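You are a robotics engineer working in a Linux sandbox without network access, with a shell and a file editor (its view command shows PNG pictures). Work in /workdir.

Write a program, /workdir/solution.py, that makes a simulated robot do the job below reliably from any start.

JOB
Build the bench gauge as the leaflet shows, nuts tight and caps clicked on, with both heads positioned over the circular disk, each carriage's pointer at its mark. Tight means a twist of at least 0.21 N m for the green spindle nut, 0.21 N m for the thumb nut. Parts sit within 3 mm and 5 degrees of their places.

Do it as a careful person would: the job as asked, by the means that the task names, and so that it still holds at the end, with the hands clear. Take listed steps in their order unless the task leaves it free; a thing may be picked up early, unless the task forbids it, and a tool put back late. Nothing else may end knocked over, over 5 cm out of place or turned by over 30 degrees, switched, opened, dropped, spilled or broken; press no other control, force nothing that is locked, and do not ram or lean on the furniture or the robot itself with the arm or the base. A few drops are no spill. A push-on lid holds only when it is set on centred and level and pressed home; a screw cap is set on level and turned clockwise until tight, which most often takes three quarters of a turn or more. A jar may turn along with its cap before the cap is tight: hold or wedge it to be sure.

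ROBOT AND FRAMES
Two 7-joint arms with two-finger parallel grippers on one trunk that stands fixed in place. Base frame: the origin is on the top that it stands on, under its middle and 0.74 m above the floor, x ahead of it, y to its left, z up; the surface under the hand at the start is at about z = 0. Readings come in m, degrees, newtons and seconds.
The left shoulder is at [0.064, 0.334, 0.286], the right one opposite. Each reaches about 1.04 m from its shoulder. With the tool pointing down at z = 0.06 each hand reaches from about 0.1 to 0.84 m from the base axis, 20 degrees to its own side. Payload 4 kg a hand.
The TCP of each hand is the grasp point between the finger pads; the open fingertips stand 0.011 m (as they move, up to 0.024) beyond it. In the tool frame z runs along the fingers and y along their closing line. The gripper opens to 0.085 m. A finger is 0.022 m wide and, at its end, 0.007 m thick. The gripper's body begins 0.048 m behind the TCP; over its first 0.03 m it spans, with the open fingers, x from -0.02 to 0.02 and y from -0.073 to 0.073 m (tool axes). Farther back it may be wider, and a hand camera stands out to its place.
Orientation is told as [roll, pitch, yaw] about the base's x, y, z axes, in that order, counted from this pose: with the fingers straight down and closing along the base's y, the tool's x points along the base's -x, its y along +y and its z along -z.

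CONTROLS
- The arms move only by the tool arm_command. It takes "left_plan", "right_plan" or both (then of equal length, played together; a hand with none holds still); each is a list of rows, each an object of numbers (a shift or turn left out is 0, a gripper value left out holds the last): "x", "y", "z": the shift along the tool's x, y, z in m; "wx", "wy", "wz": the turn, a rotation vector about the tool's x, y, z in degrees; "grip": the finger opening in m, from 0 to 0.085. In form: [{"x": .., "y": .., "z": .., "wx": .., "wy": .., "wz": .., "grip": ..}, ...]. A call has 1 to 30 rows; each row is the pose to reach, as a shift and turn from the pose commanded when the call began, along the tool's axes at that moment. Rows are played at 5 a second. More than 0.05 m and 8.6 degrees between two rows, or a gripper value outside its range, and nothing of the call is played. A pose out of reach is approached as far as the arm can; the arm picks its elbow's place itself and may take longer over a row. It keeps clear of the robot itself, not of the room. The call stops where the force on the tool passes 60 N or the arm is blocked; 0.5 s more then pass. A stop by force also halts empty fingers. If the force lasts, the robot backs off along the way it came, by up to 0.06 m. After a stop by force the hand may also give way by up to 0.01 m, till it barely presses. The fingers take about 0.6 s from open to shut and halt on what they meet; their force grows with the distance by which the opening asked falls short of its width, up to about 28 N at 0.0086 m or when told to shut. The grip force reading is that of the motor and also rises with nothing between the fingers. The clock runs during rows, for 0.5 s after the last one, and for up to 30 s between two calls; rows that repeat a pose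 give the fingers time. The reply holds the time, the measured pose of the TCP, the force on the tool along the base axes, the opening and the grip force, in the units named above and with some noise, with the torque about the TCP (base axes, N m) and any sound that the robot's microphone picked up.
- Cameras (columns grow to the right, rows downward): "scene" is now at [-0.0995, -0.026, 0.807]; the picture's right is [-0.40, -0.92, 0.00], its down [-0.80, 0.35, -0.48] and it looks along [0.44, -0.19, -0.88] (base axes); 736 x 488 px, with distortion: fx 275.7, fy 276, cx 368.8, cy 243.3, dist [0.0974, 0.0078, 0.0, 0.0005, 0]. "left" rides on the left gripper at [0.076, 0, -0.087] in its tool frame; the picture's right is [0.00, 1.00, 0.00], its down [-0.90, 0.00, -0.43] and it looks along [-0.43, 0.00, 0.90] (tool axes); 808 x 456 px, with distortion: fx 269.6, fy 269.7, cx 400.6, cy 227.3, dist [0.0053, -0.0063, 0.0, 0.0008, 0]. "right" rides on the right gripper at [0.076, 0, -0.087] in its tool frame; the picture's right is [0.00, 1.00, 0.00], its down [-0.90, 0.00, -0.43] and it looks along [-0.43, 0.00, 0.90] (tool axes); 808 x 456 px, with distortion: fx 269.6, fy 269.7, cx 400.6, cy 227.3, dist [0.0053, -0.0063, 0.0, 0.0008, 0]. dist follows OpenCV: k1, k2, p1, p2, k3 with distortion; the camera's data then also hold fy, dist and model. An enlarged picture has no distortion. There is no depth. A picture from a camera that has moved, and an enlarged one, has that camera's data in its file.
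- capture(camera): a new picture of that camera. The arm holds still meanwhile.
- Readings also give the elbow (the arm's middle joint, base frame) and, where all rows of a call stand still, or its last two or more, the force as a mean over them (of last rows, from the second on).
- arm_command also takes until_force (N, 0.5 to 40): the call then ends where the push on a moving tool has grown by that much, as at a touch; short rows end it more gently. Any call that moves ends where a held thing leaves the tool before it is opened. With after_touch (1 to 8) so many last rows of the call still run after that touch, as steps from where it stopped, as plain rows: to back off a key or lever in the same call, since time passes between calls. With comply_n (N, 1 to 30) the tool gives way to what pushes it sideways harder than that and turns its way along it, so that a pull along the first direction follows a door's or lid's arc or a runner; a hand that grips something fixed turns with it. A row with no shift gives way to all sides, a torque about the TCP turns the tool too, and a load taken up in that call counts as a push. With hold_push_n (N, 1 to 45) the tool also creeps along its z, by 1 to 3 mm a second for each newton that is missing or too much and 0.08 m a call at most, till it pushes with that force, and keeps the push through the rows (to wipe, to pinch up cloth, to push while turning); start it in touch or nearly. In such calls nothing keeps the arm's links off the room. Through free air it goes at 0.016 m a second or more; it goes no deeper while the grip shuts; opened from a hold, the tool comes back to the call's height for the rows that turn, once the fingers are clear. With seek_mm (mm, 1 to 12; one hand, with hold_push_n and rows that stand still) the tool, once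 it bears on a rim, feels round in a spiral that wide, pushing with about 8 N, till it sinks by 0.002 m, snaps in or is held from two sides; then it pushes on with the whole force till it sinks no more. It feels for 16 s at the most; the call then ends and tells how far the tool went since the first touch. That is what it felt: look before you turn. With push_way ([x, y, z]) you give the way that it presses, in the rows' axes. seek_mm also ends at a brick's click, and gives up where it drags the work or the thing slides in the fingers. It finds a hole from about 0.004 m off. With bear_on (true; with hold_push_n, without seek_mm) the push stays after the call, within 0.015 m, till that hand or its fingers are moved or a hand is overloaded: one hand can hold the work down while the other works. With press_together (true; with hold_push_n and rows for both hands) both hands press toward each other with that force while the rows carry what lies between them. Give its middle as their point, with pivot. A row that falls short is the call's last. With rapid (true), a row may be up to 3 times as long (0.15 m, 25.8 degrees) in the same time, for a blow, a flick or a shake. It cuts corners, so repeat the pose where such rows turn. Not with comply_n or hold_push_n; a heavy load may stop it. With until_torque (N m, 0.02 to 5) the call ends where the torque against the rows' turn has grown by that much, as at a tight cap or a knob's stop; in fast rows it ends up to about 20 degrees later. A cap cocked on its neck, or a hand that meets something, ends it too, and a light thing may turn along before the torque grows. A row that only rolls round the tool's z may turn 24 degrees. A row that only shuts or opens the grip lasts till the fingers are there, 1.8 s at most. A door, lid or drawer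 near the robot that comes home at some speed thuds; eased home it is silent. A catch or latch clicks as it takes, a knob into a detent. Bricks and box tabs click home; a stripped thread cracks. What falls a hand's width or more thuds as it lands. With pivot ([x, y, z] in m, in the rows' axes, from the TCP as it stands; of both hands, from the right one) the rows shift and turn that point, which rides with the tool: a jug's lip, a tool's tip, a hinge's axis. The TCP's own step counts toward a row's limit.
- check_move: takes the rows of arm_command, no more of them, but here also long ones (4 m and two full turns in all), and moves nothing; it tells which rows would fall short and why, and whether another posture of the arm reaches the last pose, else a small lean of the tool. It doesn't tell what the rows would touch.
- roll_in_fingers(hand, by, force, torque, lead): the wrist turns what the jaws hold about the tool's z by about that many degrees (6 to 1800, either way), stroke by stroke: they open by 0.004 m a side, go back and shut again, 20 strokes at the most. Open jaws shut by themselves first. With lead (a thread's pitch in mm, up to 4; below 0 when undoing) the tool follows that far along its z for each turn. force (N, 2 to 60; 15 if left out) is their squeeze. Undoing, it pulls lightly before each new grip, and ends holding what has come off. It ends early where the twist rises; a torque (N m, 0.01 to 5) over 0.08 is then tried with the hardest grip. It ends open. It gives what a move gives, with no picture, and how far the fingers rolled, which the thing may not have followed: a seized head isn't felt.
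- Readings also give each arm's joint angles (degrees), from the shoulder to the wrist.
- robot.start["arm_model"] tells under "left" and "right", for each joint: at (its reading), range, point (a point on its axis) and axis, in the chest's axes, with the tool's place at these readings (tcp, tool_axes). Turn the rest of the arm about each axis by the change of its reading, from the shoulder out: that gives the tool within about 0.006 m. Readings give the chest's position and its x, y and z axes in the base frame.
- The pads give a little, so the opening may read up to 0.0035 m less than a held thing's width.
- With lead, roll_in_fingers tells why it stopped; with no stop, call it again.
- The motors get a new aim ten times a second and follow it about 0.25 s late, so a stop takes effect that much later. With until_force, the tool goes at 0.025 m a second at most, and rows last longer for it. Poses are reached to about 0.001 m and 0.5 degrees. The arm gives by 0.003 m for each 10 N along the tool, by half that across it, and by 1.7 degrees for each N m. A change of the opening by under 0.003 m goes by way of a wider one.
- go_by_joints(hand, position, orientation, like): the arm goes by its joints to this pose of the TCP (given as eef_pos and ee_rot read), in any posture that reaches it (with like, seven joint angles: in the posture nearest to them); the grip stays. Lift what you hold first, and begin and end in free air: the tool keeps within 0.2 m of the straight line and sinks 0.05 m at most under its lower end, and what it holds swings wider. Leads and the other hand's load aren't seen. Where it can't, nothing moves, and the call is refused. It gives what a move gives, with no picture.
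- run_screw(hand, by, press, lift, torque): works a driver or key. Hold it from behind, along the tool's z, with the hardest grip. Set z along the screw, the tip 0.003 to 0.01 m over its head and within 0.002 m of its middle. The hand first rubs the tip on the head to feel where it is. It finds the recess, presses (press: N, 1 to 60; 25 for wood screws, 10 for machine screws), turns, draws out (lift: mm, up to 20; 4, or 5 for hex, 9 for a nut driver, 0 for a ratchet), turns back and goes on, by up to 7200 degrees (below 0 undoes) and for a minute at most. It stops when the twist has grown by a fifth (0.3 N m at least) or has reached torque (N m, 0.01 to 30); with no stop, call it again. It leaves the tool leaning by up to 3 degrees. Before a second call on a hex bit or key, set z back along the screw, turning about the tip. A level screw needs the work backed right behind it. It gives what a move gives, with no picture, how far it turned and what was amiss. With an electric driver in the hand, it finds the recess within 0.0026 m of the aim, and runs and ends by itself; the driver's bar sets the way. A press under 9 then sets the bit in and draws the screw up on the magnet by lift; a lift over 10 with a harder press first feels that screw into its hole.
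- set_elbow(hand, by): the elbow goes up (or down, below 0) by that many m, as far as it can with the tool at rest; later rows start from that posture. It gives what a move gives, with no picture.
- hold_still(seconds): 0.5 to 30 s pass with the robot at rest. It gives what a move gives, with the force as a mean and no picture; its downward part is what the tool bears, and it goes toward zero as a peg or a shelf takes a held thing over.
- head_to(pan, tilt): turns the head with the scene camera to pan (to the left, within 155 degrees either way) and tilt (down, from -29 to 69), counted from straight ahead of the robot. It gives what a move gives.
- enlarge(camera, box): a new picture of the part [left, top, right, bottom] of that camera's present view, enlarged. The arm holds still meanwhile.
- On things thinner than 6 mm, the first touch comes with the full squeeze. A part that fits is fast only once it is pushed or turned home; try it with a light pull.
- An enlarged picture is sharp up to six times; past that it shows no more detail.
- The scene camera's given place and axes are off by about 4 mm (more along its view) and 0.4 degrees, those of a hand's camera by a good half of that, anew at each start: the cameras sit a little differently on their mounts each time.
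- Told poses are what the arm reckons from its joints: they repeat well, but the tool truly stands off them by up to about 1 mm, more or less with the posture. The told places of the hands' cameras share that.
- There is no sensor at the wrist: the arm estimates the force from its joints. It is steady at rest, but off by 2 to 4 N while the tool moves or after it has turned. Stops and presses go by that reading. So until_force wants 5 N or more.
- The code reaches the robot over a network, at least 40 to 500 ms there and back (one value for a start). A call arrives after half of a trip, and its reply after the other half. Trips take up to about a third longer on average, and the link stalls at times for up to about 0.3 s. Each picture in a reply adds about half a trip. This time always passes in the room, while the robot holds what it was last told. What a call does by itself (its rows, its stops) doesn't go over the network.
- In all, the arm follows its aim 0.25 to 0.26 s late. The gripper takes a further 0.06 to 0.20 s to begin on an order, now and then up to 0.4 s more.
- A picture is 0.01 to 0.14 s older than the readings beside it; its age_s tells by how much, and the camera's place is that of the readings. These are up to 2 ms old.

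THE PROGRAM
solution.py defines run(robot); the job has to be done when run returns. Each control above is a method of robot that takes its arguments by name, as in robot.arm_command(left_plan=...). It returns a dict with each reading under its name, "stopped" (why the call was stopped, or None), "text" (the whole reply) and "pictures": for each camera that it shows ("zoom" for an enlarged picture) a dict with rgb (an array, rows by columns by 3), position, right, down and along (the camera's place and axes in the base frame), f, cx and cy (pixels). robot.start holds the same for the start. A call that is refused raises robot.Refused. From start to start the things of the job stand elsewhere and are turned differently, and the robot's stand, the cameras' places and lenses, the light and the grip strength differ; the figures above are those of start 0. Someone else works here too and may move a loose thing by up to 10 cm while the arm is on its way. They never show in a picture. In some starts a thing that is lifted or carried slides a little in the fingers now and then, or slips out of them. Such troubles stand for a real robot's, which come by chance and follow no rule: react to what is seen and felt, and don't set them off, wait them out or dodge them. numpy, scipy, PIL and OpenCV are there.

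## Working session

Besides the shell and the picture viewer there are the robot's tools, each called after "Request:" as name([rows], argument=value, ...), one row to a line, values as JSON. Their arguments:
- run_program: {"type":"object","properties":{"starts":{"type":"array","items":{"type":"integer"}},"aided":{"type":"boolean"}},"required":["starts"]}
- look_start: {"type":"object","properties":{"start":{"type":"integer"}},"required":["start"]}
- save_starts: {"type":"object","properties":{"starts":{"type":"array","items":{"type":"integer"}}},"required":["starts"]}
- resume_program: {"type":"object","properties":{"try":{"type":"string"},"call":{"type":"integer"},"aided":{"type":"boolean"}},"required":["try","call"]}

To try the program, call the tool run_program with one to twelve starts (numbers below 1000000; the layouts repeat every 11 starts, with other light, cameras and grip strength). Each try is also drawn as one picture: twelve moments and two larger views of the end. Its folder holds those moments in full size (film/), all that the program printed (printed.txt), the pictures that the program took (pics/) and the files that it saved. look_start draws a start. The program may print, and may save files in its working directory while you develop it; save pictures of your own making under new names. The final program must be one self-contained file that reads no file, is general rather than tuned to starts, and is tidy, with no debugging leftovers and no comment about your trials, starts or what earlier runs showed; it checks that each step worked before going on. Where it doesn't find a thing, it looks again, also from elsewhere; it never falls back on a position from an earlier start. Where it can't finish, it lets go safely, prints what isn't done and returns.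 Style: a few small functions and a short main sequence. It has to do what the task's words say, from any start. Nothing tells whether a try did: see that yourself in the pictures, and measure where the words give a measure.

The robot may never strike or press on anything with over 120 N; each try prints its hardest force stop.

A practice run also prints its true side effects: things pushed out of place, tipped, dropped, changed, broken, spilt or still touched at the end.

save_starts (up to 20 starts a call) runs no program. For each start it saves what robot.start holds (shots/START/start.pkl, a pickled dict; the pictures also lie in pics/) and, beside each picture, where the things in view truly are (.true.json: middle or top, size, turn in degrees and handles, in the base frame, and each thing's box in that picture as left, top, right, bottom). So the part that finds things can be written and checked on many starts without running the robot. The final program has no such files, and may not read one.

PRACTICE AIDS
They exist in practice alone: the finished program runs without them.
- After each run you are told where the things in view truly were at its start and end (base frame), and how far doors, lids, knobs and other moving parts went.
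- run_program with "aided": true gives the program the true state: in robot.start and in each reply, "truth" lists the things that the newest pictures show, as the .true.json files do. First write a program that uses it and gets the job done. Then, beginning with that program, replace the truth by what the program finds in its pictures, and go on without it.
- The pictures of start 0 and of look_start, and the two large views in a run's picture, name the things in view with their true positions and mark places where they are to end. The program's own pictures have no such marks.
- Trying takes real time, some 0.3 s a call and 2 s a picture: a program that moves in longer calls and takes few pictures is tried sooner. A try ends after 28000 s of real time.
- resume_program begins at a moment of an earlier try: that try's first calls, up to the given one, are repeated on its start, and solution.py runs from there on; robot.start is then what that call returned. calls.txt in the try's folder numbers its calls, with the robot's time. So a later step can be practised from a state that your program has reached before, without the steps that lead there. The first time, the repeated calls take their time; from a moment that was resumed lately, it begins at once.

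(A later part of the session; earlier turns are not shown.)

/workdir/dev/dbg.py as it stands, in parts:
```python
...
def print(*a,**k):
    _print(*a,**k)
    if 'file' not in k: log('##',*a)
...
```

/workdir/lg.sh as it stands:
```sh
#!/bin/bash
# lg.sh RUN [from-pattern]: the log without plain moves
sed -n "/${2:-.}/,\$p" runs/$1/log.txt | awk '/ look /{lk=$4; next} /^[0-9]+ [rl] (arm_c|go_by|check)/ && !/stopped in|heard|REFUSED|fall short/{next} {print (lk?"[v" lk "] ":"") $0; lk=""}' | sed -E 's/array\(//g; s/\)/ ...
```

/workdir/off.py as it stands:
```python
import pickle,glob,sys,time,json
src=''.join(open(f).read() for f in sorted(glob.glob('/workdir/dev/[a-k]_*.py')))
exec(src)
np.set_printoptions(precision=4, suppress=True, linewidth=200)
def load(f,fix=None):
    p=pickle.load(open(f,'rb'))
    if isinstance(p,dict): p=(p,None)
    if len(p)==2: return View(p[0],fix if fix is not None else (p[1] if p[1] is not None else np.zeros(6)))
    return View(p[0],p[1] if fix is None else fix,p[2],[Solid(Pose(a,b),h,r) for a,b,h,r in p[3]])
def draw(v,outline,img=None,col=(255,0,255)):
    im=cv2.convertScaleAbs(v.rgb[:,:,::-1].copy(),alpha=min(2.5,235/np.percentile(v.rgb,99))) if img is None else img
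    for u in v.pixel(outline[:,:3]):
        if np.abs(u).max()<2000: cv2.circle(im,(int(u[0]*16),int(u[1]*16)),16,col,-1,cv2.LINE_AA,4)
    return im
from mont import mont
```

```bash
cd /workdir; ls runs | tail -8; ls runs/019_start0 | head -20; ./lg.sh 019_start0 "===== spindle" 260 | head -120
```

```text
018_start0
018_start1
018_start2
018_start3
019_start0
019_start1
019_start4
019_start5
calls.txt
film
film.png
log.txt
pics
printed.txt
solution.py
v001.pkl
v002.pkl
v003.pkl
v004.pkl
v005.pkl
v006.pkl
v007.pkl
v008.pkl
v009.pkl
v010.pkl
v011.pkl
v012.pkl
v013.pkl
===== spindle nut 402.8 637
[v45] take green spindle nut [ 462.3 -134.3 0. ] yaw -120.0 tilt 0.0 s 0.59 was green spindle nut [ 462. -134.4 0. ] yaw -120.0 tilt 0.0 s 0.78 right lean 0 0.0466
[v46] inhand green spindle nut [(0.46, [ 0.3, -0. , -0. ], 0.0, (0.49, [-1.4, -0. , 1.4], -2.1]
256 r arm_c {'until_force': 6} t 422.1 [ 324.6 -169.8 143.2] [0.0, 0.3, -150.1] F [-0.4, 1.2, 0.4] w 0.0329 j3 -6.7 stopped in row 3 (right hand: the force on the tool changed by as much as was asked; the commanded pose now lies on the row's line, as far along
short green spindle nut 7.299385317193124
257 r roll_ {'by': 1800} t 489.4 [ 325. -170.5 141.1] [0.2, -0.3, -30.2] F [-1.9, -1.1, -5.1] w 0.0487 j3 97.9 ['fingers rolled: 960.0', 'strokes: 6']
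258 r roll_ {'by': 1800} t 550.2 [ 324.9 -169.9 139.1] [-0.6, -0.3, -29.9] F [-1.3, -0.3, -4.8] w 0.0497 j3 97.8 ['fingers rolled: 720.0', 'strokes: 5']
259 r roll_ {'by': 1800} t 605.0 [ 325. -169.3 138.1] [-0.1, 0.5, 63.2] F [0.7, -0.5, -1.4] w 0.048 j3 69.9 the twist at the wrist rose to the torque asked for ['fingers rolled: 476.0', 'strokes: 5', 'stopped: the twist at the wrist rose to the torque asked fo
short green spindle nut 2.198970855609439
[v47] confirm green spindle nut [ 324.8 -169.7 108. ] yaw -150.1 tilt 0.0 s 0.61 [0.0461 0.5402 0. ]
===== carriages 609.3 951
[v48] pointer blue mark [ 248.7 -127.9 0. ] yaw -0.1 tilt 0.0 s 0.88 blue carriage [248.6 -35. 0. ] yaw -0.1 tilt 0.0 s 0.52
[v49] pointer blue mark [ 248.8 -128.2 0. ] yaw -0.1 tilt 0.0 s 0.91 blue carriage [ 248.9 -128.4 0. ] yaw -0.1 tilt 0.0 s 0.54
[v50] pointer red mark [ 248.8 -211.9 0. ] yaw -0.1 tilt 0.0 s 0.86 red carriage [ 248.3 -304.7 -0. ] yaw -0.1 tilt 0.0 s 0.55
[v51] pointer red mark [ 248.5 -212.1 0. ] yaw -0.1 tilt 0.0 s 0.93 red carriage [ 248.5 -211.3 -0. ] yaw -0.1 tilt 0.0 s 0.65
===== brackets 660.3 1017
[v52] take head bracket [ 254. -648.7 0. ] yaw -39.3 tilt 0.0 s 0.73 was head bracket [ 253.4 -648.8 0. ] yaw -39.3 tilt 0.0 s 0.82 right lean 0 0.049999999999999996
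[v53] inhand head bracket [(0.73, [-0.3, 0. , -0. ], 0.0, (0.77, [-0.5, -0. , 0. ], -0.6]
short head bracket -0.89999537679189 [ 0.1281 -0.0749 -0.9 ]
[v54] confirm head bracket [ 283.7 -128.3 155. ] yaw -0.2 tilt 0.0 s 0.79 [0.0994 0.1312 0. ]
[v55] take head bracket [ 140.8 -438.5 0. ] yaw -1.4 tilt 0.0 s 0.75 was head bracket [ 140.5 -438.6 0. ] yaw -1.3 tilt 0.0 s 0.83 right lean 30 0.049999999999999996
338 r arm_c t 712.6 [ 159.6 -438. 184.9] [0.6, -29.7, 178.5] F [0.2, -0.4, -0.6] w 0.0 j3 -11.8 stopped in row 9 (right hand: the held thing left the tool ['stopped in row 9 (right hand: the held thing left the tool']
## the right arm stopped: stopped in row 9 (right hand: the held thing left the tool
[v57] take head bracket [ 147.6 -440.1 0. ] yaw 4.0 tilt 0.0 s 0.72 was head bracket [ 147.7 -439.9 0. ] yaw 4.0 tilt 0.0 s 0.76 right lean 30 0.049999999999999996
[v58] inhand head bracket [(0.49, [-0.3, 0. , 0. ], 0.0, (0.52, [ 0.4, 0. , -1.1], 0.2]
short head bracket -1.1342600239489242 [ 0.3251 0.2967 -1.1343]
[v59] confirm head bracket [ 284.8 -210.9 155. ] yaw -0.2 tilt 0.0 s 0.68 [1.5887 0.4636 0. ]
[v60] confirm2 head bracket [ 283.2 -211.1 153.8] yaw -0.1 tilt 0.6 s 0.72 [-0.0437 0.2918 -1.2181]
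===== thumb nuts 751.3 1158
[v61] take thumb nut [452.8 233.1 0. ] yaw 165.0 tilt 0.0 s 0.64 was thumb nut [453.4 233. 0. ] yaw 165.0 tilt 0.0 s 0.82 left lean 0 0.0436
[v62] inhand thumb nut [(0.43, [-0.3, 0. , 0. ], 0.0, (0.48, [-1.5, 0. , 1.2], -1.6]
386 l arm_c {'until_force': 6} t 782.8 [ 248.2 -128.5 201.2] [-0.4, -0.2, 164.5] F [-0.1, 0.8, 1.5] w 0.03 j3 -10.0 stopped in row 3 (left hand: the force on the tool changed by as much as was asked; the commanded pose now lies on the row's line, as far along 
short thumb nut 6.4994898626078985
387 l roll_ {'by': 1800} t 847.8 [ 248.4 -128.6 198. ] [0.5, 1.0, -95.7] F [-0.3, -1.7, -1.7] w 0.0449 j3 -66.0 ['fingers rolled: 980.0', 'strokes: 6']
388 l roll_ {'by': 1800} t 907.3 [ 248. -128.7 196.2] [0.8, 0.4, -96.4] F [-0.9, -2.1, -1.4] w 0.0451 j3 -65.9 ['fingers rolled: 720.0', 'strokes: 5']
389 l roll_ {'by': 1800} t 959.2 [ 248.3 -128.1 194.7] [0.3, -1.1, 7.5] F [0.5, -1.3, -2.2] w 0.0444 j3 -40.9 the twist at the wrist rose to the torque asked for ['fingers rolled: 491.0', 'strokes: 5', 'stopped: the twist at the wrist rose to the torque asked 
short thumb nut 0.0011024624425592933
[v63] confirm thumb nut [ 248.4 -128.1 167. ] yaw 164.8 tilt 0.0 s 0.65 [-0.5953 0.0555 0. ]
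[v64] take thumb nut [285.4 133.8 0. ] yaw 135.0 tilt 0.0 s 0.62 was thumb nut [285.6 133.5 0. ] yaw 135.0 tilt 0.0 s 0.80 left lean 0 0.0436
[v65] inhand thumb nut [(0.5, [-0., -0., 0.], 0.0, (0.54, [-0.5, 0. , 0.3], -1.1]
412 l arm_c {'until_force': 6} t 990.4 [ 248.6 -211.5 201.4] [-0.1, 0.0, 164.9] F [-0.7, -0.3, 0.8] w 0.0293 j3 1.3 stopped in row 3 (left hand: the force on the tool changed by as much as was asked; the commanded pose now lies on the row's line, as far along 
short thumb nut 7.268595874548867
413 l roll_ {'by': 1800} t 1053.8 [ 248.5 -211.8 198.4] [0.5, 0.4, -75.5] F [0.5, -2.3, -2.3] w 0.0444 j3 -53.0 ['fingers rolled: 960.0', 'strokes: 6']
414 l roll_ {'by': 1800} t 1125.1 [ 248.9 -211.1 194.7] [0.4, -0.6, -76.0] F [-0.5, -3.1, -2.3] w 0.0444 j3 -53.2 ['fingers rolled: 900.0', 'strokes: 6']
415 l roll_ {'by': 1800} t 1163.6 [ 248.2 -211.3 193.8] [-0.4, 0.0, 17.5] F [-0.2, -0.6, -1.0] w 0.0444 j3 -32.9 the twist at the wrist rose to the torque asked for ['fingers rolled: 321.0', 'strokes: 4', 'stopped: the twist at the wrist rose to the torque ask
short thumb nut -0.330764424477048
[v66] confirm thumb nut [ 248.9 -211.3 166.1] yaw 164.9 tilt 0.0 s 0.61 [ 0.2762 -0.3534 0. ]
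===== heads 759.0 1800
[v68] measured sensor head [213.3 247.5 0.8] yaw -0.0 tilt 1.2 s 0.59 was sensor head [212.1 248.6 -0. ] yaw 0.0 tilt 0.0 s 0.57
[v69] take sensor head [213.4 247.6 0.8] yaw -105.0 tilt 1.2 s 0.53 was sensor head [213.3 247.5 0.8] yaw -105.0 tilt 1.2 s 0.57 right lean 0 0.057999999999999996
[v70] inhand sensor head [(0.4, [-0.2, -0. , -0. ], 0.0, (0.42, [-0.8, 0. , 0.7], -0.1]
447 r arm_c {'until_force': 7} t 1216.2 [ 325.1 -128.3 194.6] [0.2, 0.3, -164.9] F [0.4, 0.1, -0.4] w 0.0437 j3 17.8 stopped in row 14 (right hand: the force on the tool changed by as much as was asked; the commanded pose now lies on the row's line, as far alo
short sensor head 0.3937825832899394 [0.8696 0.3108 0.3938]
[v71] confirm sensor head [ 324.3 -128.5 105. ] yaw -165.2 tilt 0.0 s 0.62 [-0.1689 -0.0667 0. ]
[v73] measured arm head [228.3 144. 0.4] yaw -0.0 tilt 0.7 s 0.71 was arm head [227.6 143.5 0. ] yaw 0.0 tilt 0.0 s 0.51
[v74] take arm head [228.5 144.4 0.4] yaw 180.0 tilt 0.7 s 0.54 was arm head [228.3 144. 0.4] yaw 180.0 tilt 0.7 s 0.51 right lean 0 0.046
[v75] inhand arm head [(0.48, [0.6, 0. , 0. ], 0.0, (0.5, [-0.3, -0. , -0.2], -0.7]
482 r arm_c {'until_force': 7} t 1272.3 [ 323.7 -211.2 203.7] [-0.2, -0.3, -150.1] F [0.4, 0.2, -0.5] w 0.0319 j3 -0.2 stopped in row 14 (right hand: the force on the tool changed by as much as was asked; the commanded pose now lies on the row's line, as far a
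short arm head 1.4169889919583012 [0.936 0.5869 1.417 ]
[v76] confirm arm head [ 324.3 -211.4 103.4] yaw -150.1 tilt 0.0 s 0.63 [ 0.8587 -0.0087 0. ]
===== caps 1294.3 2017
[v77] take filter cap [445.6 -81.6 -0. ] yaw -150.0 tilt 0.0 s 0.77 was filter cap [445.4 -82.1 -0. ] yaw -150.0 tilt 0.0 s 0.73 right lean 0 0.036
[v78] inhand filter cap [(0.6, [0., 0., 0.], 0.0, (0.62, [ 0.2, -0. , -0.4], 0.0]
507 r arm_c {'until_force': 6} t 1317.7 [ 324.1 -128.3 229.3] [0.0, 0.3, -150.6] F [2.3, -0.7, 1.2] w 0.0221 j3 -4.3 stopped in row 4 (right hand: the force on the tool changed by as much as was asked; the commanded pose now lies on the row's line, as far alon
short filter cap 1.601099619649854
508 r arm_c {'until_force': 30} t 1319.6 [ 324.8 -128. 225.7] [-0.1, 0.3, -150.3] F [-3.9, -1.8, 23.5] w 0.0216 j3 -4.4 ['heard: snap']
short filter cap -1.9989531834822827
## the right arm stopped: it fell short
[v81] measured filter cap [ 324.4 -128.1 194.3] yaw -0.0 tilt 0.5 s 0.75 was filter cap [ 324.5 -127.9 202.8] yaw 0.0 tilt 0.0 s 0.67
[v82] take filter cap [ 324.5 -128.1 194.3] yaw -135.0 tilt 0.5 s 0.72 was filter cap [ 324.4 -128.1 194.3] yaw -135.0 tilt 0.5 s 0.67 right lean 0 0.068
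528 r arm_c t 1375.9 [461.7 -78. 45.5] [0.9, 0.6, -149.9] F [0.2, -1.1, 0.4] w 0.0216 j3 -3.8 ['heard: pop']
[v83] inhand filter cap [(0.18, [ 0.1, -0. , 0. ], 0.0, (0.5, [ 4.9, 0. , -2.7], 1.7]
[v84] take filter cap [459.9 -80.2 0. ] yaw -150.0 tilt 0.0 s 0.78 was filter cap [460.3 -79.7 0. ] yaw -150.0 tilt 0.0 s 0.67 right lean 0 0.036
[v85] inhand filter cap [(0.56, [ 0.3, -0. , -0. ], 0.0, (0.6, [0. , 0. , 0.5], 0.3]
549 r arm_c {'until_force': 6} t 1400.2 [ 324.5 -128.5 236. ] [0.2, 0.2, -150.4] F [-0.1, -0.4, 1.1] w 0.0216 j3 -9.0 stopped in row 3 (right hand: the force on the tool changed by as much as was asked; the commanded pose now lies on the row's line, as far alo
short filter cap 8.89922561804582
550 r arm_c {'hold_push_n': 8, 'seek_mm': 4} t 1417.2 [ 324.4 -126.2 228.3] [-0.3, 0.1, -150.5] F [-1.2, -0.3, -0.4] w 0.0216 j3 -9.5 stopped in row 3 (right hand: it sank and bears again, or is held from two sides ['the right tool went since the first touch: 
short filter cap -1.4982177495095061
## the right arm stopped: it fell short
[v88] measured filter cap [ 324.3 -125.6 194.2] yaw 0.0 tilt 0.4 s 0.75 was filter cap [ 324.4 -125.7 202.8] yaw 0.0 tilt 0.0 s 0.67
[v89] take filter cap [ 324.1 -125.6 194.2] yaw -150.0 tilt 0.4 s 0.72 was filter cap [ 324.3 -125.6 194.2] yaw -150.0 tilt 0.4 s 0.67 right lean 0 0.036
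[v90] inhand filter cap [(0.46, [ 0.5, 0. , -0. ], 0.0, (0.5, [0. , 0. , 0.9], 0.6]
579 r arm_c {'until_force': 6} t 1452.1 [ 324.3 -129.1 225.2] [-0.2, -0.3, -150.4] F [-2.0, 1.9, 0.3] w 0.0216 j3 -12.4 stopped in row 3 (right hand: the force on the tool changed by as much as was asked; the commanded pose now lies on the row's line, as far a
short filter cap 2.0057778155192216
580 r arm_c {'until_force': 30} t 1454.6 [ 324.1 -128.9 225. ] [-0.1, 0.1, -150.2] F [-1.1, 4.1, 1.9] w 0.0216 j3 -12.5 stopped in row 8 (right hand: the force on the tool changed by as much as was asked; the commanded pose now lies on the row's line, as far a
short filter cap 1.8088376208098833
[v91] confirm filter cap [ 324.3 -128.5 193. ] yaw -150.2 tilt 0.0 s 0.75 [-0.0065 0.0788 0. ]
[v92] take lamp cap [ 453.4 -285.7 -0. ] yaw 180.0 tilt 0.0 s 0.78 was lamp cap [ 452.9 -286. -0. ] yaw 180.0 tilt 0.0 s 0.66 right lean 0 0.036
[v93] inhand lamp cap [(0.51, [-0., -0., -0.], 0.0, (0.53, [ 0.5, 0. , -0.8], -0.0]
603 r arm_c {'until_force': 6} t 1480.5 [ 324.1 -211.5 237.5] [0.0, 0.5, -150.1] F [0.6, 0.8, 0.4] w 0.0216 j3 -9.3 stopped in row 3 (right hand: the force on the tool changed by as much as was asked; the commanded pose now lies on the row's line, as far along
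short lamp cap 3.427413329596618
604 r arm_c {'until_force': 30} t 1482.6 [ 325.3 -210.9 232.2] [0.1, 0.9, -150.2] F [-3.4, -1.2, 23.5] w 0.0216 j3 -9.4 ['heard: snap']
short lamp cap -1.870537161544894
## the right arm stopped: it fell short
[v96] measured lamp cap [ 325. -211.3 206.1] yaw -0.0 tilt 0.1 s 0.80 was lamp cap [ 324.9 -211.1 213.2] yaw 0.0 tilt 0.0 s 0.83
[v97] take lamp cap [ 324.7 -211.2 206.1] yaw -150.0 tilt 0.1 s 0.73 was lamp cap [ 325. -211.3 206.1] yaw -150.0 tilt 0.1 s 0.83 right lean 0 0.068
624 r arm_c t 1534.7 [ 380.2 -142.5 250.6] [0.6, -0.6, -155.5] F [1.2, -2.3, 0.9] w 0.0 j3 -14.7 stopped in row 9 (right hand: the held thing left the tool ['stopped in row 9 (right hand: the held thing left the tool']
## the right arm stopped: stopped in row 9 (right hand: the held thing left the tool
[v114] ## Not done: caps and all that follows, because the lamp cap was not found.
```

```bash
cd /workdir; for s in 1 4; do echo "--- start $s"; ./lg.sh 019_start$s "===== spindle" 230 | grep -v "^\[v.*\] \(take\|inhand\)" | head -70; done; grep -h "stopped" runs/019_start*/log.txt | sed -E 's/.*(stopped[^\[]*)\[.*/\1/' | sed -E 's/row [0-9]+/row N/' | sort | uniq -c | sort -rn | cut -c1-260 | head -20
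```

```text
--- start 1
===== spindle nut 519.2 775
311 r arm_c {'until_force': 6} t 535.6 [ 326.5 -219.6 143.6] [0.0, 0.0, -165.3] F [2.0, -1.1, 0.1] w 0.0319 j3 -9.3 stopped in row 3 (right hand: the force on the tool changed by as much as was asked; the commanded pose now lies o
short green spindle nut 7.599817095727143
312 r roll_ {'by': 1800} t 603.7 [ 325.7 -220.4 139.9] [0.1, 0.1, -45.4] F [0.6, -1.7, -2.2] w 0.0485 j3 104.5 ['fingers rolled: 960.0', 'strokes: 6']
313 r roll_ {'by': 1800} t 664.3 [ 325.5 -220.1 137.2] [0.4, -0.2, -45.4] F [-0.5, -1.2, -1.9] w 0.0485 j3 104.1 ['fingers rolled: 720.0', 'strokes: 5']
314 r roll_ {'by': 1800} t 727.2 [ 325.6 -219.8 135.4] [-0.7, -0.7, 87.7] F [0.1, -2.3, 0.4] w 0.0485 j3 69.3 the twist at the wrist rose to the torque asked for ['fingers rolled: 508.0', 'strokes: 6', 'stopped: the twist at the w
short green spindle nut -0.5950219548714053
[v57] confirm green spindle nut [ 325.9 -219.7 108. ] yaw -165.0 tilt 0.0 s 0.61 [-0.3208 0.1236 0. ]
===== carriages 731.5 1134
[v58] pointer blue mark [ 249.1 -177.3 0. ] yaw 0.0 tilt 0.0 s 0.84 blue carriage [248.9 -84. 0. ] yaw 0.0 tilt 0.0 s 0.56
[v59] pointer blue mark [ 249.2 -177.3 0. ] yaw 0.0 tilt 0.0 s 0.92 blue carriage [ 249.2 -177.7 0. ] yaw 0.0 tilt 0.0 s 0.59
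[v60] pointer red mark [ 249.5 -261.5 0. ] yaw 0.0 tilt 0.0 s 0.80 red carriage [ 249.3 -354.5 0. ] yaw 0.0 tilt 0.0 s 0.60
[v61] pointer red mark [ 249.4 -261.1 0. ] yaw 0.0 tilt 0.0 s 0.88 red carriage [ 249.4 -260. 0. ] yaw 0.0 tilt 0.0 s 0.59
===== brackets 784.2 1207
369 r arm_c {'until_force': 7} t 812.4 [ 272.5 -177.9 184.1] [-0.1, -2.8, 0.6] F [-0.6, -1.1, 2.0] w 0.0359 j3 74.0 stopped in row 6 (right hand: the force on the tool changed by as much as was asked; the commanded pose now lies o
short head bracket 0.037044890499798866 [-0.1729 0.1957 0.037 ]
[v64] confirm head bracket [ 283.8 -177.9 155. ] yaw 0.6 tilt 0.0 s 0.80 [-0.0782 -0.2082 0. ]
short head bracket -1.4307474277626409 [ 0.5591 -0.3515 -1.4307]
[v67] confirm head bracket [ 285.8 -260.7 155. ] yaw 0.2 tilt 0.0 s 0.70 [ 1.698 -0.7047 0. ]
[v68] confirm2 head bracket [ 285.3 -260.9 154.7] yaw 0.2 tilt 0.7 s 0.68 [ 1.1981 -0.8293 -0.3043]
===== thumb nuts 858.4 1317
418 r arm_c {'until_force': 6} t 886.6 [ 249.4 -178.1 201.2] [-0.1, -0.2, -164.7] F [-1.0, 1.6, 1.0] w 0.0296 j3 8.1 stopped in row 3 (right hand: the force on the tool changed by as much as was asked; the commanded pose now lies 
short thumb nut 6.100386391282575
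419 r roll_ {'by': 1800} t 947.9 [ 249.6 -178.2 197.2] [-0.2, 0.1, 64.9] F [-0.7, 1.3, -0.2] w 0.0445 j3 -12.3 ['fingers rolled: 850.0', 'strokes: 6']
420 r roll_ {'by': 1800} t 1018.9 [ 249.7 -179.1 192.3] [0.5, 0.2, 64.6] F [-1.0, 1.4, -0.5] w 0.0445 j3 -14.8 ['fingers rolled: 900.0', 'strokes: 6']
short thumb nut -2.7989312477964265
[v71] confirm thumb nut [ 250. -178.5 167. ] yaw -164.4 tilt 0.0 s 0.58 [ 0.9595 -0.1719 0. ]
442 r arm_c {'until_force': 6} t 1057.1 [ 250.6 -262.1 202.8] [0.1, -0.1, -164.9] F [-0.3, -1.0, -0.3] w 0.0296 j3 21.0 stopped in row 3 (right hand: the force on the tool changed by as much as was asked; the commanded pose now li
short thumb nut 6.973087118847116
443 r roll_ {'by': 1800} t 1120.0 [ 249.9 -263.2 199.6] [-0.2, 0.0, 45.2] F [-0.3, -1.1, -0.3] w 0.0445 j3 -15.8 ['fingers rolled: 870.0', 'strokes: 6']
444 r roll_ {'by': 1800} t 1191.7 [ 249.8 -264.4 196.9] [0.3, -0.1, 44.8] F [-0.4, 0.2, 0.0] w 0.0445 j3 -20.8 ['fingers rolled: 900.0', 'strokes: 6']
445 r roll_ {'by': 1800} t 1273.3 [ 249.7 -262.7 193.6] [-0.2, -0.1, 120.3] F [0.9, 0.4, -0.8] w 0.0445 j3 -16.0 ['fingers rolled: 704.0', 'strokes: 7']
short thumb nut -2.2265244566850306
[v74] confirm thumb nut [ 249.5 -262.7 167.1] yaw -164.8 tilt 0.0 s 0.58 [-1.2523 -1.6671 0. ]
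[v75] confirm2 thumb nut [ 249.4 -262.6 166.7] yaw -164.8 tilt 0.7 s 0.58 [-1.4327 -1.5989 -0.4033]
===== heads 1281.1 2029
[v77] measured sensor head [286.3 228.5 8. ] yaw 144.8 tilt 77.0 s 0.40 was sensor head [286.8 229. 9. ] yaw 145.0 tilt 78.0 s 0.58
## the sensor head is not where it was
[v94] ## Not done: heads and all that follows, because the sensor head was not found.
--- start 4
===== spindle nut 498.1 741
311 r arm_c {'until_force': 6} t 517.3 [ 324.9 -219.7 143.1] [-0.1, 0.0, -164.9] F [0.8, 1.0, 1.1] w 0.032 j3 4.8 stopped in row 3 (right hand: the force on the tool changed by as much as was asked; the commanded pose now lies on 
short green spindle nut 7.200042494119319
312 r roll_ {'by': 1800} t 585.5 [ 324.8 -219.7 139.1] [0.3, -0.1, -45.1] F [6.9, 5.9, 2.4] w 0.048 j3 104.4 ['fingers rolled: 960.0', 'strokes: 6']
313 r roll_ {'by': 1800} t 646.7 [ 325.4 -219.9 136.4] [0.0, -0.5, -44.9] F [6.4, 6.3, 2.8] w 0.048 j3 103.7 ['fingers rolled: 720.0', 'strokes: 5']
314 r roll_ {'by': 1800} t 700.9 [ 324.9 -219.6 134.2] [-0.8, 0.0, 37.5] F [3.2, 3.1, 1.5] w 0.048 j3 84.1 the twist at the wrist rose to the torque asked for ['fingers rolled: 501.0', 'strokes: 5', 'stopped: the twist at the wris
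short green spindle nut -1.6972804198595453
[v59] confirm green spindle nut [ 325.2 -219.6 108. ] yaw -165.0 tilt 0.0 s 0.61 [-0.3358 0.4942 0. ]
===== carriages 705.2 1080
[v60] pointer blue mark [ 249.1 -177.9 0. ] yaw -0.0 tilt 0.0 s 0.87 blue carriage [248.8 -84.7 0. ] yaw -0.0 tilt 0.0 s 0.55
[v61] pointer blue mark [ 248.9 -178. 0. ] yaw -0.0 tilt 0.0 s 0.90 blue carriage [ 249. -178.3 0. ] yaw -0.0 tilt 0.0 s 0.65
[v62] pointer red mark [ 249.7 -262.1 0. ] yaw -0.0 tilt 0.0 s 0.82 red carriage [ 249.2 -354.8 0. ] yaw -0.0 tilt 0.0 s 0.59
[v63] pointer red mark [ 249.2 -261.7 0. ] yaw -0.0 tilt 0.0 s 0.89 red carriage [ 249.2 -261.5 0. ] yaw -0.0 tilt 0.0 s 0.60
===== brackets 757.8 1148
short head bracket -1.0477488687779257 [ 0.2723 -0.0175 -1.0477]
[v66] confirm head bracket [ 284.3 -178.4 155. ] yaw -0.2 tilt 0.0 s 0.81 [ 0.6486 -0.0568 0. ]
short head bracket -0.6996832293039712 [ 0.1982 0.5354 -0.6997]
[v69] confirm head bracket [ 284.5 -261.4 155. ] yaw -0.1 tilt 0.0 s 0.79 [0.5339 0.0646 0. ]
===== thumb nuts 800.2 1266
420 l arm_c {'until_force': 6} t 861.4 [ 249.2 -178.1 201.9] [-0.1, -0.3, 164.6] F [-0.5, 0.4, 0.6] w 0.0293 j3 12.1 stopped in row 3 (left hand: the force on the tool changed by as much as was asked; the commanded pose now lies o
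short thumb nut 6.901588673464326
421 l roll_ {'by': 1800} t 925.4 [ 248.6 -178.2 197.6] [0.5, -0.6, -85.3] F [0.5, -2.3, 9.5] w 0.0445 j3 -56.8 ['fingers rolled: 970.0', 'strokes: 6']
422 l roll_ {'by': 1800} t 985.5 [ 248.9 -178.5 195. ] [0.3, -0.2, -85.6] F [0.1, -3.3, 7.8] w 0.0439 j3 -58.5 ['fingers rolled: 720.0', 'strokes: 5']
423 l roll_ {'by': 1800} t 1037.6 [ 248.4 -177.7 192.3] [-1.1, 0.2, 17.8] F [0.8, -1.0, 5.6] w 0.0439 j3 -35.4 the twist at the wrist rose to the torque asked for ['fingers rolled: 475.0', 'strokes: 5', 'stopped: the twist at the 
short thumb nut -2.6936321946193775
[v72] confirm thumb nut [ 248.8 -178.3 167. ] yaw 164.8 tilt 0.0 s 0.62 [-0.7941 -0.0341 0. ]
430 left go_by_joints REFUSED it found no way there; nothing moved
## the left arm has no way there: it found no way there; nothing moved
441 r arm_c t 1068.0 [316.4 73.9 215. ] [0.1, 0.1, -112.1] F [0.9, 0.6, 0.4] w 0.0 j3 0.1 stopped in row 12 (right hand: the held thing left the tool ['heard: thud', 'stopped in row 12 (right hand: the held thing left the tool']
## the right arm stopped: stopped in row 12 (right hand: the held thing left the tool
462 r arm_c {'until_force': 6} t 1094.4 [ 248.9 -261.4 202. ] [-0.3, 0.3, -165.1] F [-0.8, -0.8, 1.3] w 0.03 j3 15.5 stopped in row 4 (right hand: the force on the tool changed by as much as was asked; the commanded pose now lies 
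short thumb nut 6.499619709613547
463 r roll_ {'by': 1800} t 1157.4 [ 249.1 -260.5 198.4] [-0.6, 0.5, 44.6] F [2.3, 1.7, 0.7] w 0.0449 j3 -18.9 ['fingers rolled: 870.0', 'strokes: 6']
464 r roll_ {'by': 1800} t 1217.2 [ 248.7 -263.1 195.9] [0.3, 0.6, 44.2] F [1.7, 1.9, 1.1] w 0.0449 j3 -20.6 ['fingers rolled: 720.0', 'strokes: 5']
465 r roll_ {'by': 1800} t 1280.6 [ 249.1 -263.9 193.2] [0.1, -0.7, -118.2] F [1.0, -1.3, 0.0] w 0.0445 j3 -7.3 the twist at the wrist rose to the torque asked for ['fingers rolled: 578.0', 'strokes: 6', 'stopped: the twist at the
short thumb nut -2.2960118951474704
[v77] confirm thumb nut [ 249.2 -263.4 167. ] yaw -165.1 tilt 0.0 s 0.57 [-0.5963 -2.0058 0. ]
[v78] confirm2 thumb nut [ 248.8 -263.9 165.9] yaw -165.1 tilt 0.9 s 0.59 [-0.9505 -2.529 -1.1206]
## the thumb nut does not sit right
[v79] 479 r arm_c t 1296.9 [ 214.6 -265.5 303.3] [0.2, 14.0, 179.5] F [-1.1, -1.0, -0.1] w 0.0852 j3 -12.1 stopped in row 6 (right hand: the arm was blocked (forearm on something outside ['the right forearm leant on something, up 
## the right arm stopped: stopped in row 6 (right hand: the arm was blocked (forearm on something outside
480 r arm_c t 1297.9 [ 215. -262.5 302.6] [0.3, 13.8, 176.3] F [-0.9, -1.8, 0.4] w 0.0852 j3 -15.3 stopped in row 2 (right hand: the arm was blocked ['the right forearm leant on something, up to 35 N', 'hardest press of base, trun
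## the right arm stopped: stopped in row 2 (right hand: the arm was blocked
[v80] measured thumb nut [ 249.4 -263.6 166.2] yaw -165.1 tilt 0.5 s 0.63 was thumb nut [ 248.8 -263.9 165.9] yaw -165.1 tilt 0.9 s 0.85
491 r arm_c t 1311.7 [ 249. -263.9 215.2] [-0.3, 0.4, -165.1] F [-1.6, 0.9, 0.0] w 0.0 j3 12.3 stopped in row 6 (right hand: the held thing left the tool ['hardest press of base, trunk or arm so far: 62 N', 'stops so far: 2', 'sto
## the right arm stopped: stopped in row 6 (right hand: the held thing left the tool
[v84] measured thumb nut [ 249. -264.4 165.8] yaw 0.0 tilt 0.2 s 0.62 was thumb nut [ 249.1 -264.6 174.8] yaw 0.0 tilt 0.0 s 0.83
509 r arm_c t 1334.8 [ 249.1 -263.2 215.9] [0.0, 0.1, -165.0] F [0.2, 0.1, -1.4] w 0.0 j3 19.3 stopped in row 6 (right hand: the held thing left the tool ['hardest press of base, trunk or arm so far: 62 N', 'stops so far: 2', 'sto
## the right arm stopped: stopped in row 6 (right hand: the held thing left the tool
[v88] measured thumb nut [ 249.1 -264.5 166.2] yaw 0.0 tilt 0.4 s 0.62 was thumb nut [ 249. -264.3 174.8] yaw 0.0 tilt 0.0 s 0.82
533 r arm_c t 1362.4 [ 250. -264. 215.4] [0.4, 0.4, -165.3] F [-0.1, 0.5, -0.8] w 0.0 j3 29.2 stopped in row 6 (right hand: the held thing left the tool ['hardest press of base, trunk or arm so far: 62 N', 'stops so far: 2', 'stop
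## the right arm stopped: stopped in row 6 (right hand: the held thing left the tool
[v92] measured thumb nut [ 249.2 -178.5 165.8] yaw -0.0 tilt 0.9 s 0.47 was thumb nut [ 248.8 -182.6 181.8] yaw 0.0 tilt 0.0 s 0.65
## no grasp was found for the thumb nut
[v94] measured thumb nut [ 249.4 -179. 167. ] yaw 0.0 tilt 2.6 s 0.56 was thumb nut [ 249.2 -178.5 165.8] yaw -0.0 tilt 0.9 s 0.65
## no grasp was found for the thumb nut
## Not done: thumb nuts and all that follows, because the thumb nut could not be fitted.
     34 stopped in row N (right hand): the force on the tool changed by as much as was asked; the commanded pose now lies on the row's line, as far along as the tool got 
     11 stopped in row N (right hand): it sank and bears again, or is held from two sides; the commanded pose is now the measured one 
      7 stopped in row N (right hand): the held thing left the tool; the commanded pose is now the measured one 
      7 ## the right arm stopped: stopped in row N (right hand): the held thing left the tool; the commanded pose is now the measured one
      3 stopped in row N (left hand): the force on the tool changed by as much as was asked; the commanded pose now lies on the row's line, as far along as the tool got 
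      3 ## the right arm stopped: it fell short
      1 stopped in row N (right hand): the arm was blocked; the commanded pose is now the measured one 
      1 stopped in row N (right hand): the arm was blocked (forearm on something outside); the commanded pose is now the measured one 
      1 465 r roll_ {'by': 1800} t 1280.6 [ 249.1 -263.9  193.2] [0.1, -0.7, -118.2] F [1.0, -1.3, 0.0] w 0.0445 j3 -7.3 the twist at the wrist rose to the torque asked for ['fingers rolled: 578.0', 'strokes: 6', 'stopped: the twist at the wrist rose to the to
      1 423 l roll_ {'by': 1800} t 1037.6 [ 248.4 -177.7  192.3] [-1.1, 0.2, 17.8] F [0.8, -1.0, 5.6] w 0.0439 j3 -35.4 the twist at the wrist rose to the torque asked for ['fingers rolled: 475.0', 'strokes: 5', 'stopped: the twist at the wrist rose to the tor
      1 415 l roll_ {'by': 1800} t 1163.6 [ 248.2 -211.3  193.8] [-0.4, 0.0, 17.5] F [-0.2, -0.6, -1.0] w 0.0444 j3 -32.9 the twist at the wrist rose to the torque asked for ['fingers rolled: 321.0', 'strokes: 4', 'stopped: the twist at the wrist rose to the t
      1 389 l roll_ {'by': 1800} t 959.2 [ 248.3 -128.1  194.7] [0.3, -1.1, 7.5] F [0.5, -1.3, -2.2] w 0.0444 j3 -40.9 the twist at the wrist rose to the torque asked for ['fingers rolled: 491.0', 'strokes: 5', 'stopped: the twist at the wrist rose to the torq
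      1 314 r roll_ {'by': 1800} t 727.2 [ 325.6 -219.8  135.4] [-0.7, -0.7, 87.7] F [0.1, -2.3, 0.4] w 0.0485 j3 69.3 the twist at the wrist rose to the torque asked for ['fingers rolled: 508.0', 'strokes: 6', 'stopped: the twist at the wrist rose to the torq
      1 314 r roll_ {'by': 1800} t 700.9 [ 324.9 -219.6  134.2] [-0.8, 0.0, 37.5] F [3.2, 3.1, 1.5] w 0.048 j3 84.1 the twist at the wrist rose to the torque asked for ['fingers rolled: 501.0', 'strokes: 5', 'stopped: the twist at the wrist rose to the torque 
      1 259 r roll_ {'by': 1800} t 605.0 [ 325.  -169.3  138.1] [-0.1, 0.5, 63.2] F [0.7, -0.5, -1.4] w 0.048 j3 69.9 the twist at the wrist rose to the torque asked for ['fingers rolled: 476.0', 'strokes: 5', 'stopped: the twist at the wrist rose to the torqu
      1 ## the right arm stopped: stopped in row N (right hand): the arm was blocked; the commanded pose is now the measured one
      1 ## the right arm stopped: stopped in row N (right hand): the arm was blocked (forearm on something outside); the commanded pose is now the measured one
      1 ## the left arm stopped: it fell short
```

```bash
cd /workdir; ./lg.sh 019_start5 "===== disk rests" 330 | head -40; tail -5 runs/019_start5/printed.txt; grep -c . runs/019_start5/log.txt
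```

```text
===== disk rests 288.4 453
[v32] take disk rest [ 344. -597.9 0. ] yaw 135.0 tilt 0.0 s 0.76 was disk rest [ 344.5 -597.8 0. ] yaw 135.0 tilt 0.0 s 0.75 right lean 0 0.03
[v33] inhand disk rest [(0.56, [-0.4, -0. , 0. ], 0.0, (0.56, [-0.3, -0. , -0.1], 0.1]
154 r arm_c {'until_force': 7} t 317.4 [ 277.7 -219.6 94.1] [0.0, 0.2, 180.0] F [0.7, 0.6, 3.2] w 0.016 j3 -17.5 stopped in row 3 (right hand: the force on the tool changed by as much as was asked; the commanded pose now lies on the row's line, as far along as the tool got ["stopped in row 3 (right hand: the force on the tool ch
short disk rest 0.0003770520924720189 [ 0.0162 -0.4369 0.0004]
[v34] confirm disk rest [ 276.4 -219.8 60. ] yaw 180.0 tilt 0.0 s 0.78 [-0.9884 -0.5571 0. ]
[v35] take disk rest [ 165.8 -483.4 0. ] yaw 120.0 tilt 0.0 s 0.77 was disk rest [ 166.9 -483.4 0. ] yaw 120.0 tilt 0.0 s 0.79 right lean 15 0.03
[v36] inhand disk rest [(0.55, [-0., 0., 0.], 0.0, (0.55, [ 0. , 0. , -0.1], 0.0]
178 r arm_c {'until_force': 7} t 351.3 [ 351.4 -263.6 94.2] [-0.1, -14.8, 120.1] F [-0.5, -0.9, 3.3] w 0.0156 j3 -1.9 stopped in row 3 (right hand: the force on the tool changed by as much as was asked; the commanded pose now lies on the row's line, as far along as the tool got ["stopped in row 3 (right hand: the force on the to
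short disk rest 0.09571387250006946 [ 0.0668 -0.314 0.0957]
[v37] confirm disk rest [ 350.4 -261.1 60. ] yaw 120.0 tilt 0.0 s 0.76 [0.1917 0.1074 0. ]
[v38] take disk rest [ 83.2 -247.7 0. ] yaw -105.0 tilt 0.0 s 0.80 was disk rest [ 82.7 -246.6 0. ] yaw -105.0 tilt 0.0 s 0.75 left lean 15 0.03
## the left arm stopped: it fell short
## Not done: disk rests and all that follows, because the disk rest could not be put down.
    self.go([*poses, poses[-1]], step=0.09, swing=16.0, rapid=True, grip=grip)
    ~~~~~~~^^^^^^^^^^^^^^^^^^^^^^^^^^^^^^^^^^^^^^^^^^^^^^^^^^^^^^^^^^^^^^^^^^^
  File "solution.py", line 609, in go
    raise Mishap(f"the {self.side} arm stopped: {why}")
<run_path>.Mishap: the left arm stopped: it fell short
215
```

```bash
cd /workdir; grep -n -B3 "fell short" runs/019_start5/log.txt | cut -c1-700; grep -h -o "\['.*\]$" runs/01[89]*/log.txt | sed -E 's/[0-9]+(\.[0-9]+)?/N/g' | sort | uniq -c | sort -rn | cut -c1-420 | head -24; grep -h " check " runs/01[89]*/log.txt | cut -d' ' -f4- | sed -E 's/[0-9]+(\.[0-9]+)?/N/g' | sort | uniq -c | sort -rn | head
```

```text
210-193 l arm_c {'until_force': 10} t 381.2 [  83.9 -245.    33.6] [0.0, -14.8, -104.8] F [-0.9, 0.3, 0.5] w 0.0299 j3 -1.9  
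211-194 l arm_c  t 382.5 [  84.1 -245.    33.9] [0.0, -14.8, -105.3] F [-0.6, 0.5, 0.8] w 0.016 j3 -2.1  
212-195 l arm_c  t 386.2 [  83.2 -245.5  136.7] [0.0, -14.8, -105.3] F [-0.3, 1.9, -1.7] w 0.016 j3 0.3  ['left hand out of reach, approached as far as the arm can: row 6 (row 6: the arm would meet the other arm; short by 0.026 m and 0.0 degrees)']
213:## the left arm stopped: it fell short
     35 ['hardest press of base, trunk or arm so far: N N', 'stops so far: N']
     19 ['fingers rolled: N', 'strokes: N']
      7 ['fingers rolled: N', 'strokes: N', 'stopped: the twist at the wrist rose to the torque asked for']
      3 ['the right tool went since the first touch: [N, -N, N]', 'stopped in row N (right hand): it sank and bears again, or is held from two sides; the commanded pose is now the measured one']
      3 ['the right tool went since the first touch: [-N, N, N]', 'stopped in row N (right hand): it sank and bears again, or is held from two sides; the commanded pose is now the measured one']
      3 ['stopped in row N (right hand): the held thing left the tool; the commanded pose is now the measured one']
      3 ['hardest press of base, trunk or arm so far: N N', 'stops so far: N', 'stopped in row N (right hand): the held thing left the tool; the commanded pose is now the measured one']
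      2 ['the right tool went since the first touch: [-N, -N, -N]', 'stopped in row N (right hand): it sank and bears again, or is held from two sides; the commanded pose is now the measured one']
      2 ['left hand out of reach, approached as far as the arm can: row N (row N: the arm would meet the other arm; short by N m and N degrees)']
      2 ['heard: snap']
      1 ['the right tool went since the first touch: [N, N, N]']
      1 ['the right tool went since the first touch: [N, N, -N]', 'heard: snap', 'stopped in row N (right hand): it sank and bears again, or is held from two sides; the commanded pose is now the measured one']
      1 ['the right tool went since the first touch: [-N, N, N]']
      1 ['the right tool went since the first touch: [-N, N, -N]', 'stopped in row N (right hand): it sank and bears again, or is held from two sides; the commanded pose is now the measured one']
      1 ['the right tool went since the first touch: [-N, -N, N]', 'stopped in row N (right hand): it sank and bears again, or is held from two sides; the commanded pose is now the measured one']
      1 ['the right forearm leant on something, up to N N', 'hardest press of base, trunk or arm so far: N N', 'stops so far: N']
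      1 ['the right forearm leant on something, up to N N', 'hardest press of base, trunk or arm so far: N N', 'stops so far: N', 'stopped in row N (right hand): the arm was blocked; the commanded pose is now the measured one']
      1 ['the right forearm leant on something, up to N N', 'hardest press of base, trunk or arm so far: N N', 'stops so far: N', 'stopped in row N (right hand): the arm was blocked (forearm on something outside); the commanded pose is now the measured one']
      1 ['heard: thud', 'stopped in row N (right hand): the held thing left the tool; the commanded pose is now the measured one']
      1 ['heard: pop']
    197 every row is in reach
```

```bash
cd /workdir; cat plan_test.py t7.py prof.py; python - <<'E'
import pickle,numpy as np
s=pickle.load(open('shots/0/start.pkl','rb'))
np.set_printoptions(precision=3,suppress=True)
for k,v in s['arm_model']['right'].items(): print(k,np.array(v))
E
```

```text
exec(open('off.py').read())
def show(t): return f'{t.kind.name} {np.round(t.pose.at*1000,1)} yaw {bearing(t.pose.axes[:,0]):.1f} tilt {t.pose.tilt:.1f} s {t.score:.2f}'
log=print
NAMES={'brass spacer ring':RING,'small turntable':TURNTABLE,'disk rest':REST,'small circular disk':DISK,'clamp collar':COLLAR,'green spindle nut':GREEN_NUT,'head bracket':BRACKET,'thumb nut':THUMB_NUT,'small sensor head':SENSOR_HEAD,'small arm head':ARM_HEAD,'filter cap':FILTER_CAP,'lamp cap':LAMP_CAP}
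class Rb: start=pickle.load(open('/workdir/shots/0/start.pkl','rb'))
def cellfor(yc):
    c=Cell(Rb); c.gauge=Pose(vec(.3245,yc,0))
    for col,s in SIDES.items(): c.things.append(Thing(CARRIAGES[col],Pose(vec(.2485,yc+s*0.04,0)),1,True))
    return c
def tr(kind,x,y,yaw,yc,site,tilt=0):
    c=cellfor(yc)
    foot=dict(kind.rests_on).get(tilt,0)
    t=Thing(kind,Pose(vec(x,y,foot),turn(UP,yaw)@turn(Y,tilt))); c.things.append(t)
    if kind is REST:
        for k in c.things[:2]: k.pose=k.pose+np.sign(k.pose.at[1]-yc)*0.095*Y
    g=c.gauge; s={'rest':on(g,-48.5,0,60,9),'br':on(g,-41.3,-40,155,20),'nut':on(g,-76,-40,167,10),'head':on(g,0,-40,105,62),'cap':on(g,0,-40,205,10)}[site]
    t0=time.time(); p=next(plans(c,t,[s],kind.straight),None); how='direct'
    if p is None: p=next(plans(c,t,free_sites(c,t,t.pose.at)),None); how='reloc'
    if p is None and kind.rests_on: p=next(plans(c,t,free_sites(c,t,t.pose.at,kind.rests_on[0][0])),None); how='lay'
    if p is None: print(kind.name,x,y,'NONE',round(time.time()-t0,1)); return
    g=p.grip; e=p.site.pose@p.grasp
    print(kind.name,x,y,how,p.arm.side,'lean',round(180-p.grasp.tilt),'grasp',np.round(p.grasp.at*1000),'yaw',round(bearing(g.axes[:,1])-90),'->',round(bearing(e.axes[:,1])-90),round(p.opening,3),'skew',p.skew.at[1].round(3),round(p.skew.tilt),'gap',round(1000*c.room().distance(g.of(hand_points(round(p.opening,3))[1])).min()),'legs',len(p.approach),len(p.way),round(time.time()-t0,1))
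if __name__=='__main__':
  for a in [(.138,-.385,90,-.22),(.131,-.166,84,-.22),(.131,-.166,264,-.22)]: tr(BRACKET,*a,'br')
  for a in [(.083,-.247,0,-.22),(.152,-.256,0,-.27),(.084,-.404,0,-.27),(.145,-.262,0,-.22),(.096,-.241,0,-.22)]: tr(REST,*a,'rest')
  tr(THUMB_NUT,.146,-.127,0,-.22,'nut');tr(THUMB_NUT,.453,.233,0,-.17,'nut');tr(THUMB_NUT,.152,-.042,0,-.22,'nut')
  tr(SENSOR_HEAD,.247,.256,140,-.22,'head',78)
  tr(REST,.4,-.5,30,-.22,'rest',90);tr(REST,.4,-.5,30,-.22,'rest',180);tr(LAMP_CAP,.45,-.3,30,-.22,'cap',90)
exec(open('/workdir/off.py').read())
R=Room(SURROUNDINGS)
def ov(run,n,k,pose,crop=None):
    v=load(f'runs/{run}/v{n:03d}.pkl'); o=moved(outline_in(v,k,pose,R)[0],pose)
    im=cv2.resize(draw(v,np.zeros((0,6))),None,fx=2,fy=2,interpolation=cv2.INTER_CUBIC)
    uv=v.pixel(o[:,:3])*2+0.5
    for u in uv: cv2.circle(im,(int(u[0]*16),int(u[1]*16)),18,(255,0,255),-1,cv2.LINE_AA,4)
    c=((uv.min(0)+uv.max(0))/2).astype(int); x0=int(np.clip(c[0]-300,0,1616-600)); y0=int(np.clip(c[1]-300,0,912-600))
    return im[y0:y0+600,x0:x0+600]
def sheet(ims,cols=3):
    while len(ims)%cols: ims.append(ims[0]*0)
    cv2.imwrite('view/m.png',np.vstack([np.hstack(ims[i:i+cols]) for i in range(0,len(ims),cols)]))
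if __name__=='__main__':
  lying=Pose(vec(.2863,.2285,.008),turn(UP,144.8)@turn(Y,77))
  sheet([ov('019_start1',76,SENSOR_HEAD,lying),ov('019_start1',77,SENSOR_HEAD,lying),ov('019_start0',67,SENSOR_HEAD,Pose(vec(.2133,.2475,0))),
       ov('019_start0',71,SENSOR_HEAD,Pose(vec(.3243,-.1285,.104))),ov('019_start0',72,ARM_HEAD,Pose(vec(.2283,.144,0))),ov('019_start0',76,ARM_HEAD,Pose(vec(.3243,-.2114,.104)))])
exec(open('/workdir/off.py').read())
K={k.name:k for k in LOOSE}
def rz_image(v,pose,R,Z,step=0.05):
    "near-half and far-half agreement over (r,z)"
    e=pose.inverse().of(v.origin); b=np.radians(bearing(e))
    out=[]
    for mid in (b,b+np.pi):
        a=mid+np.linspace(-1.15,1.15,31)
        rs=np.arange(*R,step*2); zs=np.arange(*Z,step*2)
        rr,zz,aa=np.meshgrid(rs,zs,a)
        P=np.stack([rr*np.cos(aa),rr*np.sin(aa),zz],-1).reshape(-1,3)*MM
        D=np.stack([-np.sin(aa),np.cos(aa),0*aa],-1).reshape(-1,3)
        P=pose.of(P); D=D@pose.axes.T
        al=v.pixel(P+1e-4*D)-v.pixel(P); tw=2*np.arctan2(al[:,1],al[:,0])
        c,s=(v.sample(i,P) for i in v.edges(1.2))
        out.append((-c*np.cos(tw)-s*np.sin(tw)).reshape(rr.shape).mean(-1))
    return rs,zs,out
def peaks(v,pose,R,Z,n=6):
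    rs,zs,hs=rz_image(v,pose,R,Z)
    from scipy.ndimage import maximum_filter
    for nm,h in zip(('near','far '),hs):
        m=(h==maximum_filter(h,7))&(h>0.4); idx=np.argwhere(m); idx=idx[np.argsort(-h[m])][:n]
        print('   ',nm,[(round(rs[j],1),round(zs[i],1),round(h[i,j],2)) for i,j in idx].__repr__().replace('np.float64',''))
def centre(v,pose,r,z):
    o=circle(r,z); best=None
    for dx,dy in product(np.arange(-2.5,2.6,0.25),repeat=2):
        s=agreement(v,moved(o,pose+vec(dx,dy,0)*MM),2.0)
        if best is None or s>best[0]: best=(s,dx,dy)
    return refine([v],[o],pose+vec(best[1],best[2],0)*MM,SLIDES*0.1,pose.at,(1.2,))
def study(f,name,rtop,ztop=None,R=None,Z=None):
    v=load(f); pt=pickle.load(open(f,'rb'))[4]; k=K[name]; pose=Pose(pt-k.height/2*UP); ztop=ztop or k.height/MM
    (p,s),r=max(((centre(v,pose,r,ztop),r) for r in rtop),key=lambda a:a[0][1])
    print(name,f[-14:],'r',round(r,2),'score',round(s,2),(p.at-pose.at)/MM,'grain',round(v.grain(p.at)/MM,3))
    peaks(v,p,R or (2,k.radius/MM+1.5),Z or (-1,k.height/MM+1))
if __name__=='__main__':
  for run,ns in (('017_start0',(27,33,45,48)),('017_start1',(34,44,55,58))):
    for n,name,r in zip(ns,('spacer ring','disk rest','clamp collar','green spindle nut'),(23.2,6.8,15.2,15.2)):
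        for m in (n,n-1): study(f'runs/{run}/v{m:03d}.pkl',name,r+np.arange(-.6,.7,.2))
at [  26.61   14.74   60.7    85.38  -12.8    87.3  -146.09]
range [[-175.  175.]
 [-126.  126.]
 [-175.  175.]
 [   2.  145.]
 [-175.  175.]
 [-117.  117.]
 [-175.  175.]]
point [[ 0.06  -0.33  -0.128]
 [ 0.062 -0.335  0.   ]
 [ 0.113 -0.317  0.203]
 [ 0.164 -0.287  0.406]
 [ 0.341 -0.398  0.395]
 [ 0.429 -0.457  0.39 ]
 [ 0.429 -0.457  0.222]]
axis [[ 0.     0.     1.   ]
 [-0.448  0.894  0.   ]
 [-0.227 -0.114 -0.967]
 [ 0.535  0.815 -0.222]
 [-0.83   0.557  0.046]
 [ 0.557  0.83  -0.001]
 [-0.001  0.001  1.   ]]
slides [False False False False False False False]
tcp [ 0.429 -0.457  0.08 ]
tool_axes [[-1.    -0.001 -0.001]
 [-0.001  1.    -0.001]
 [ 0.001 -0.001 -1.   ]]
```

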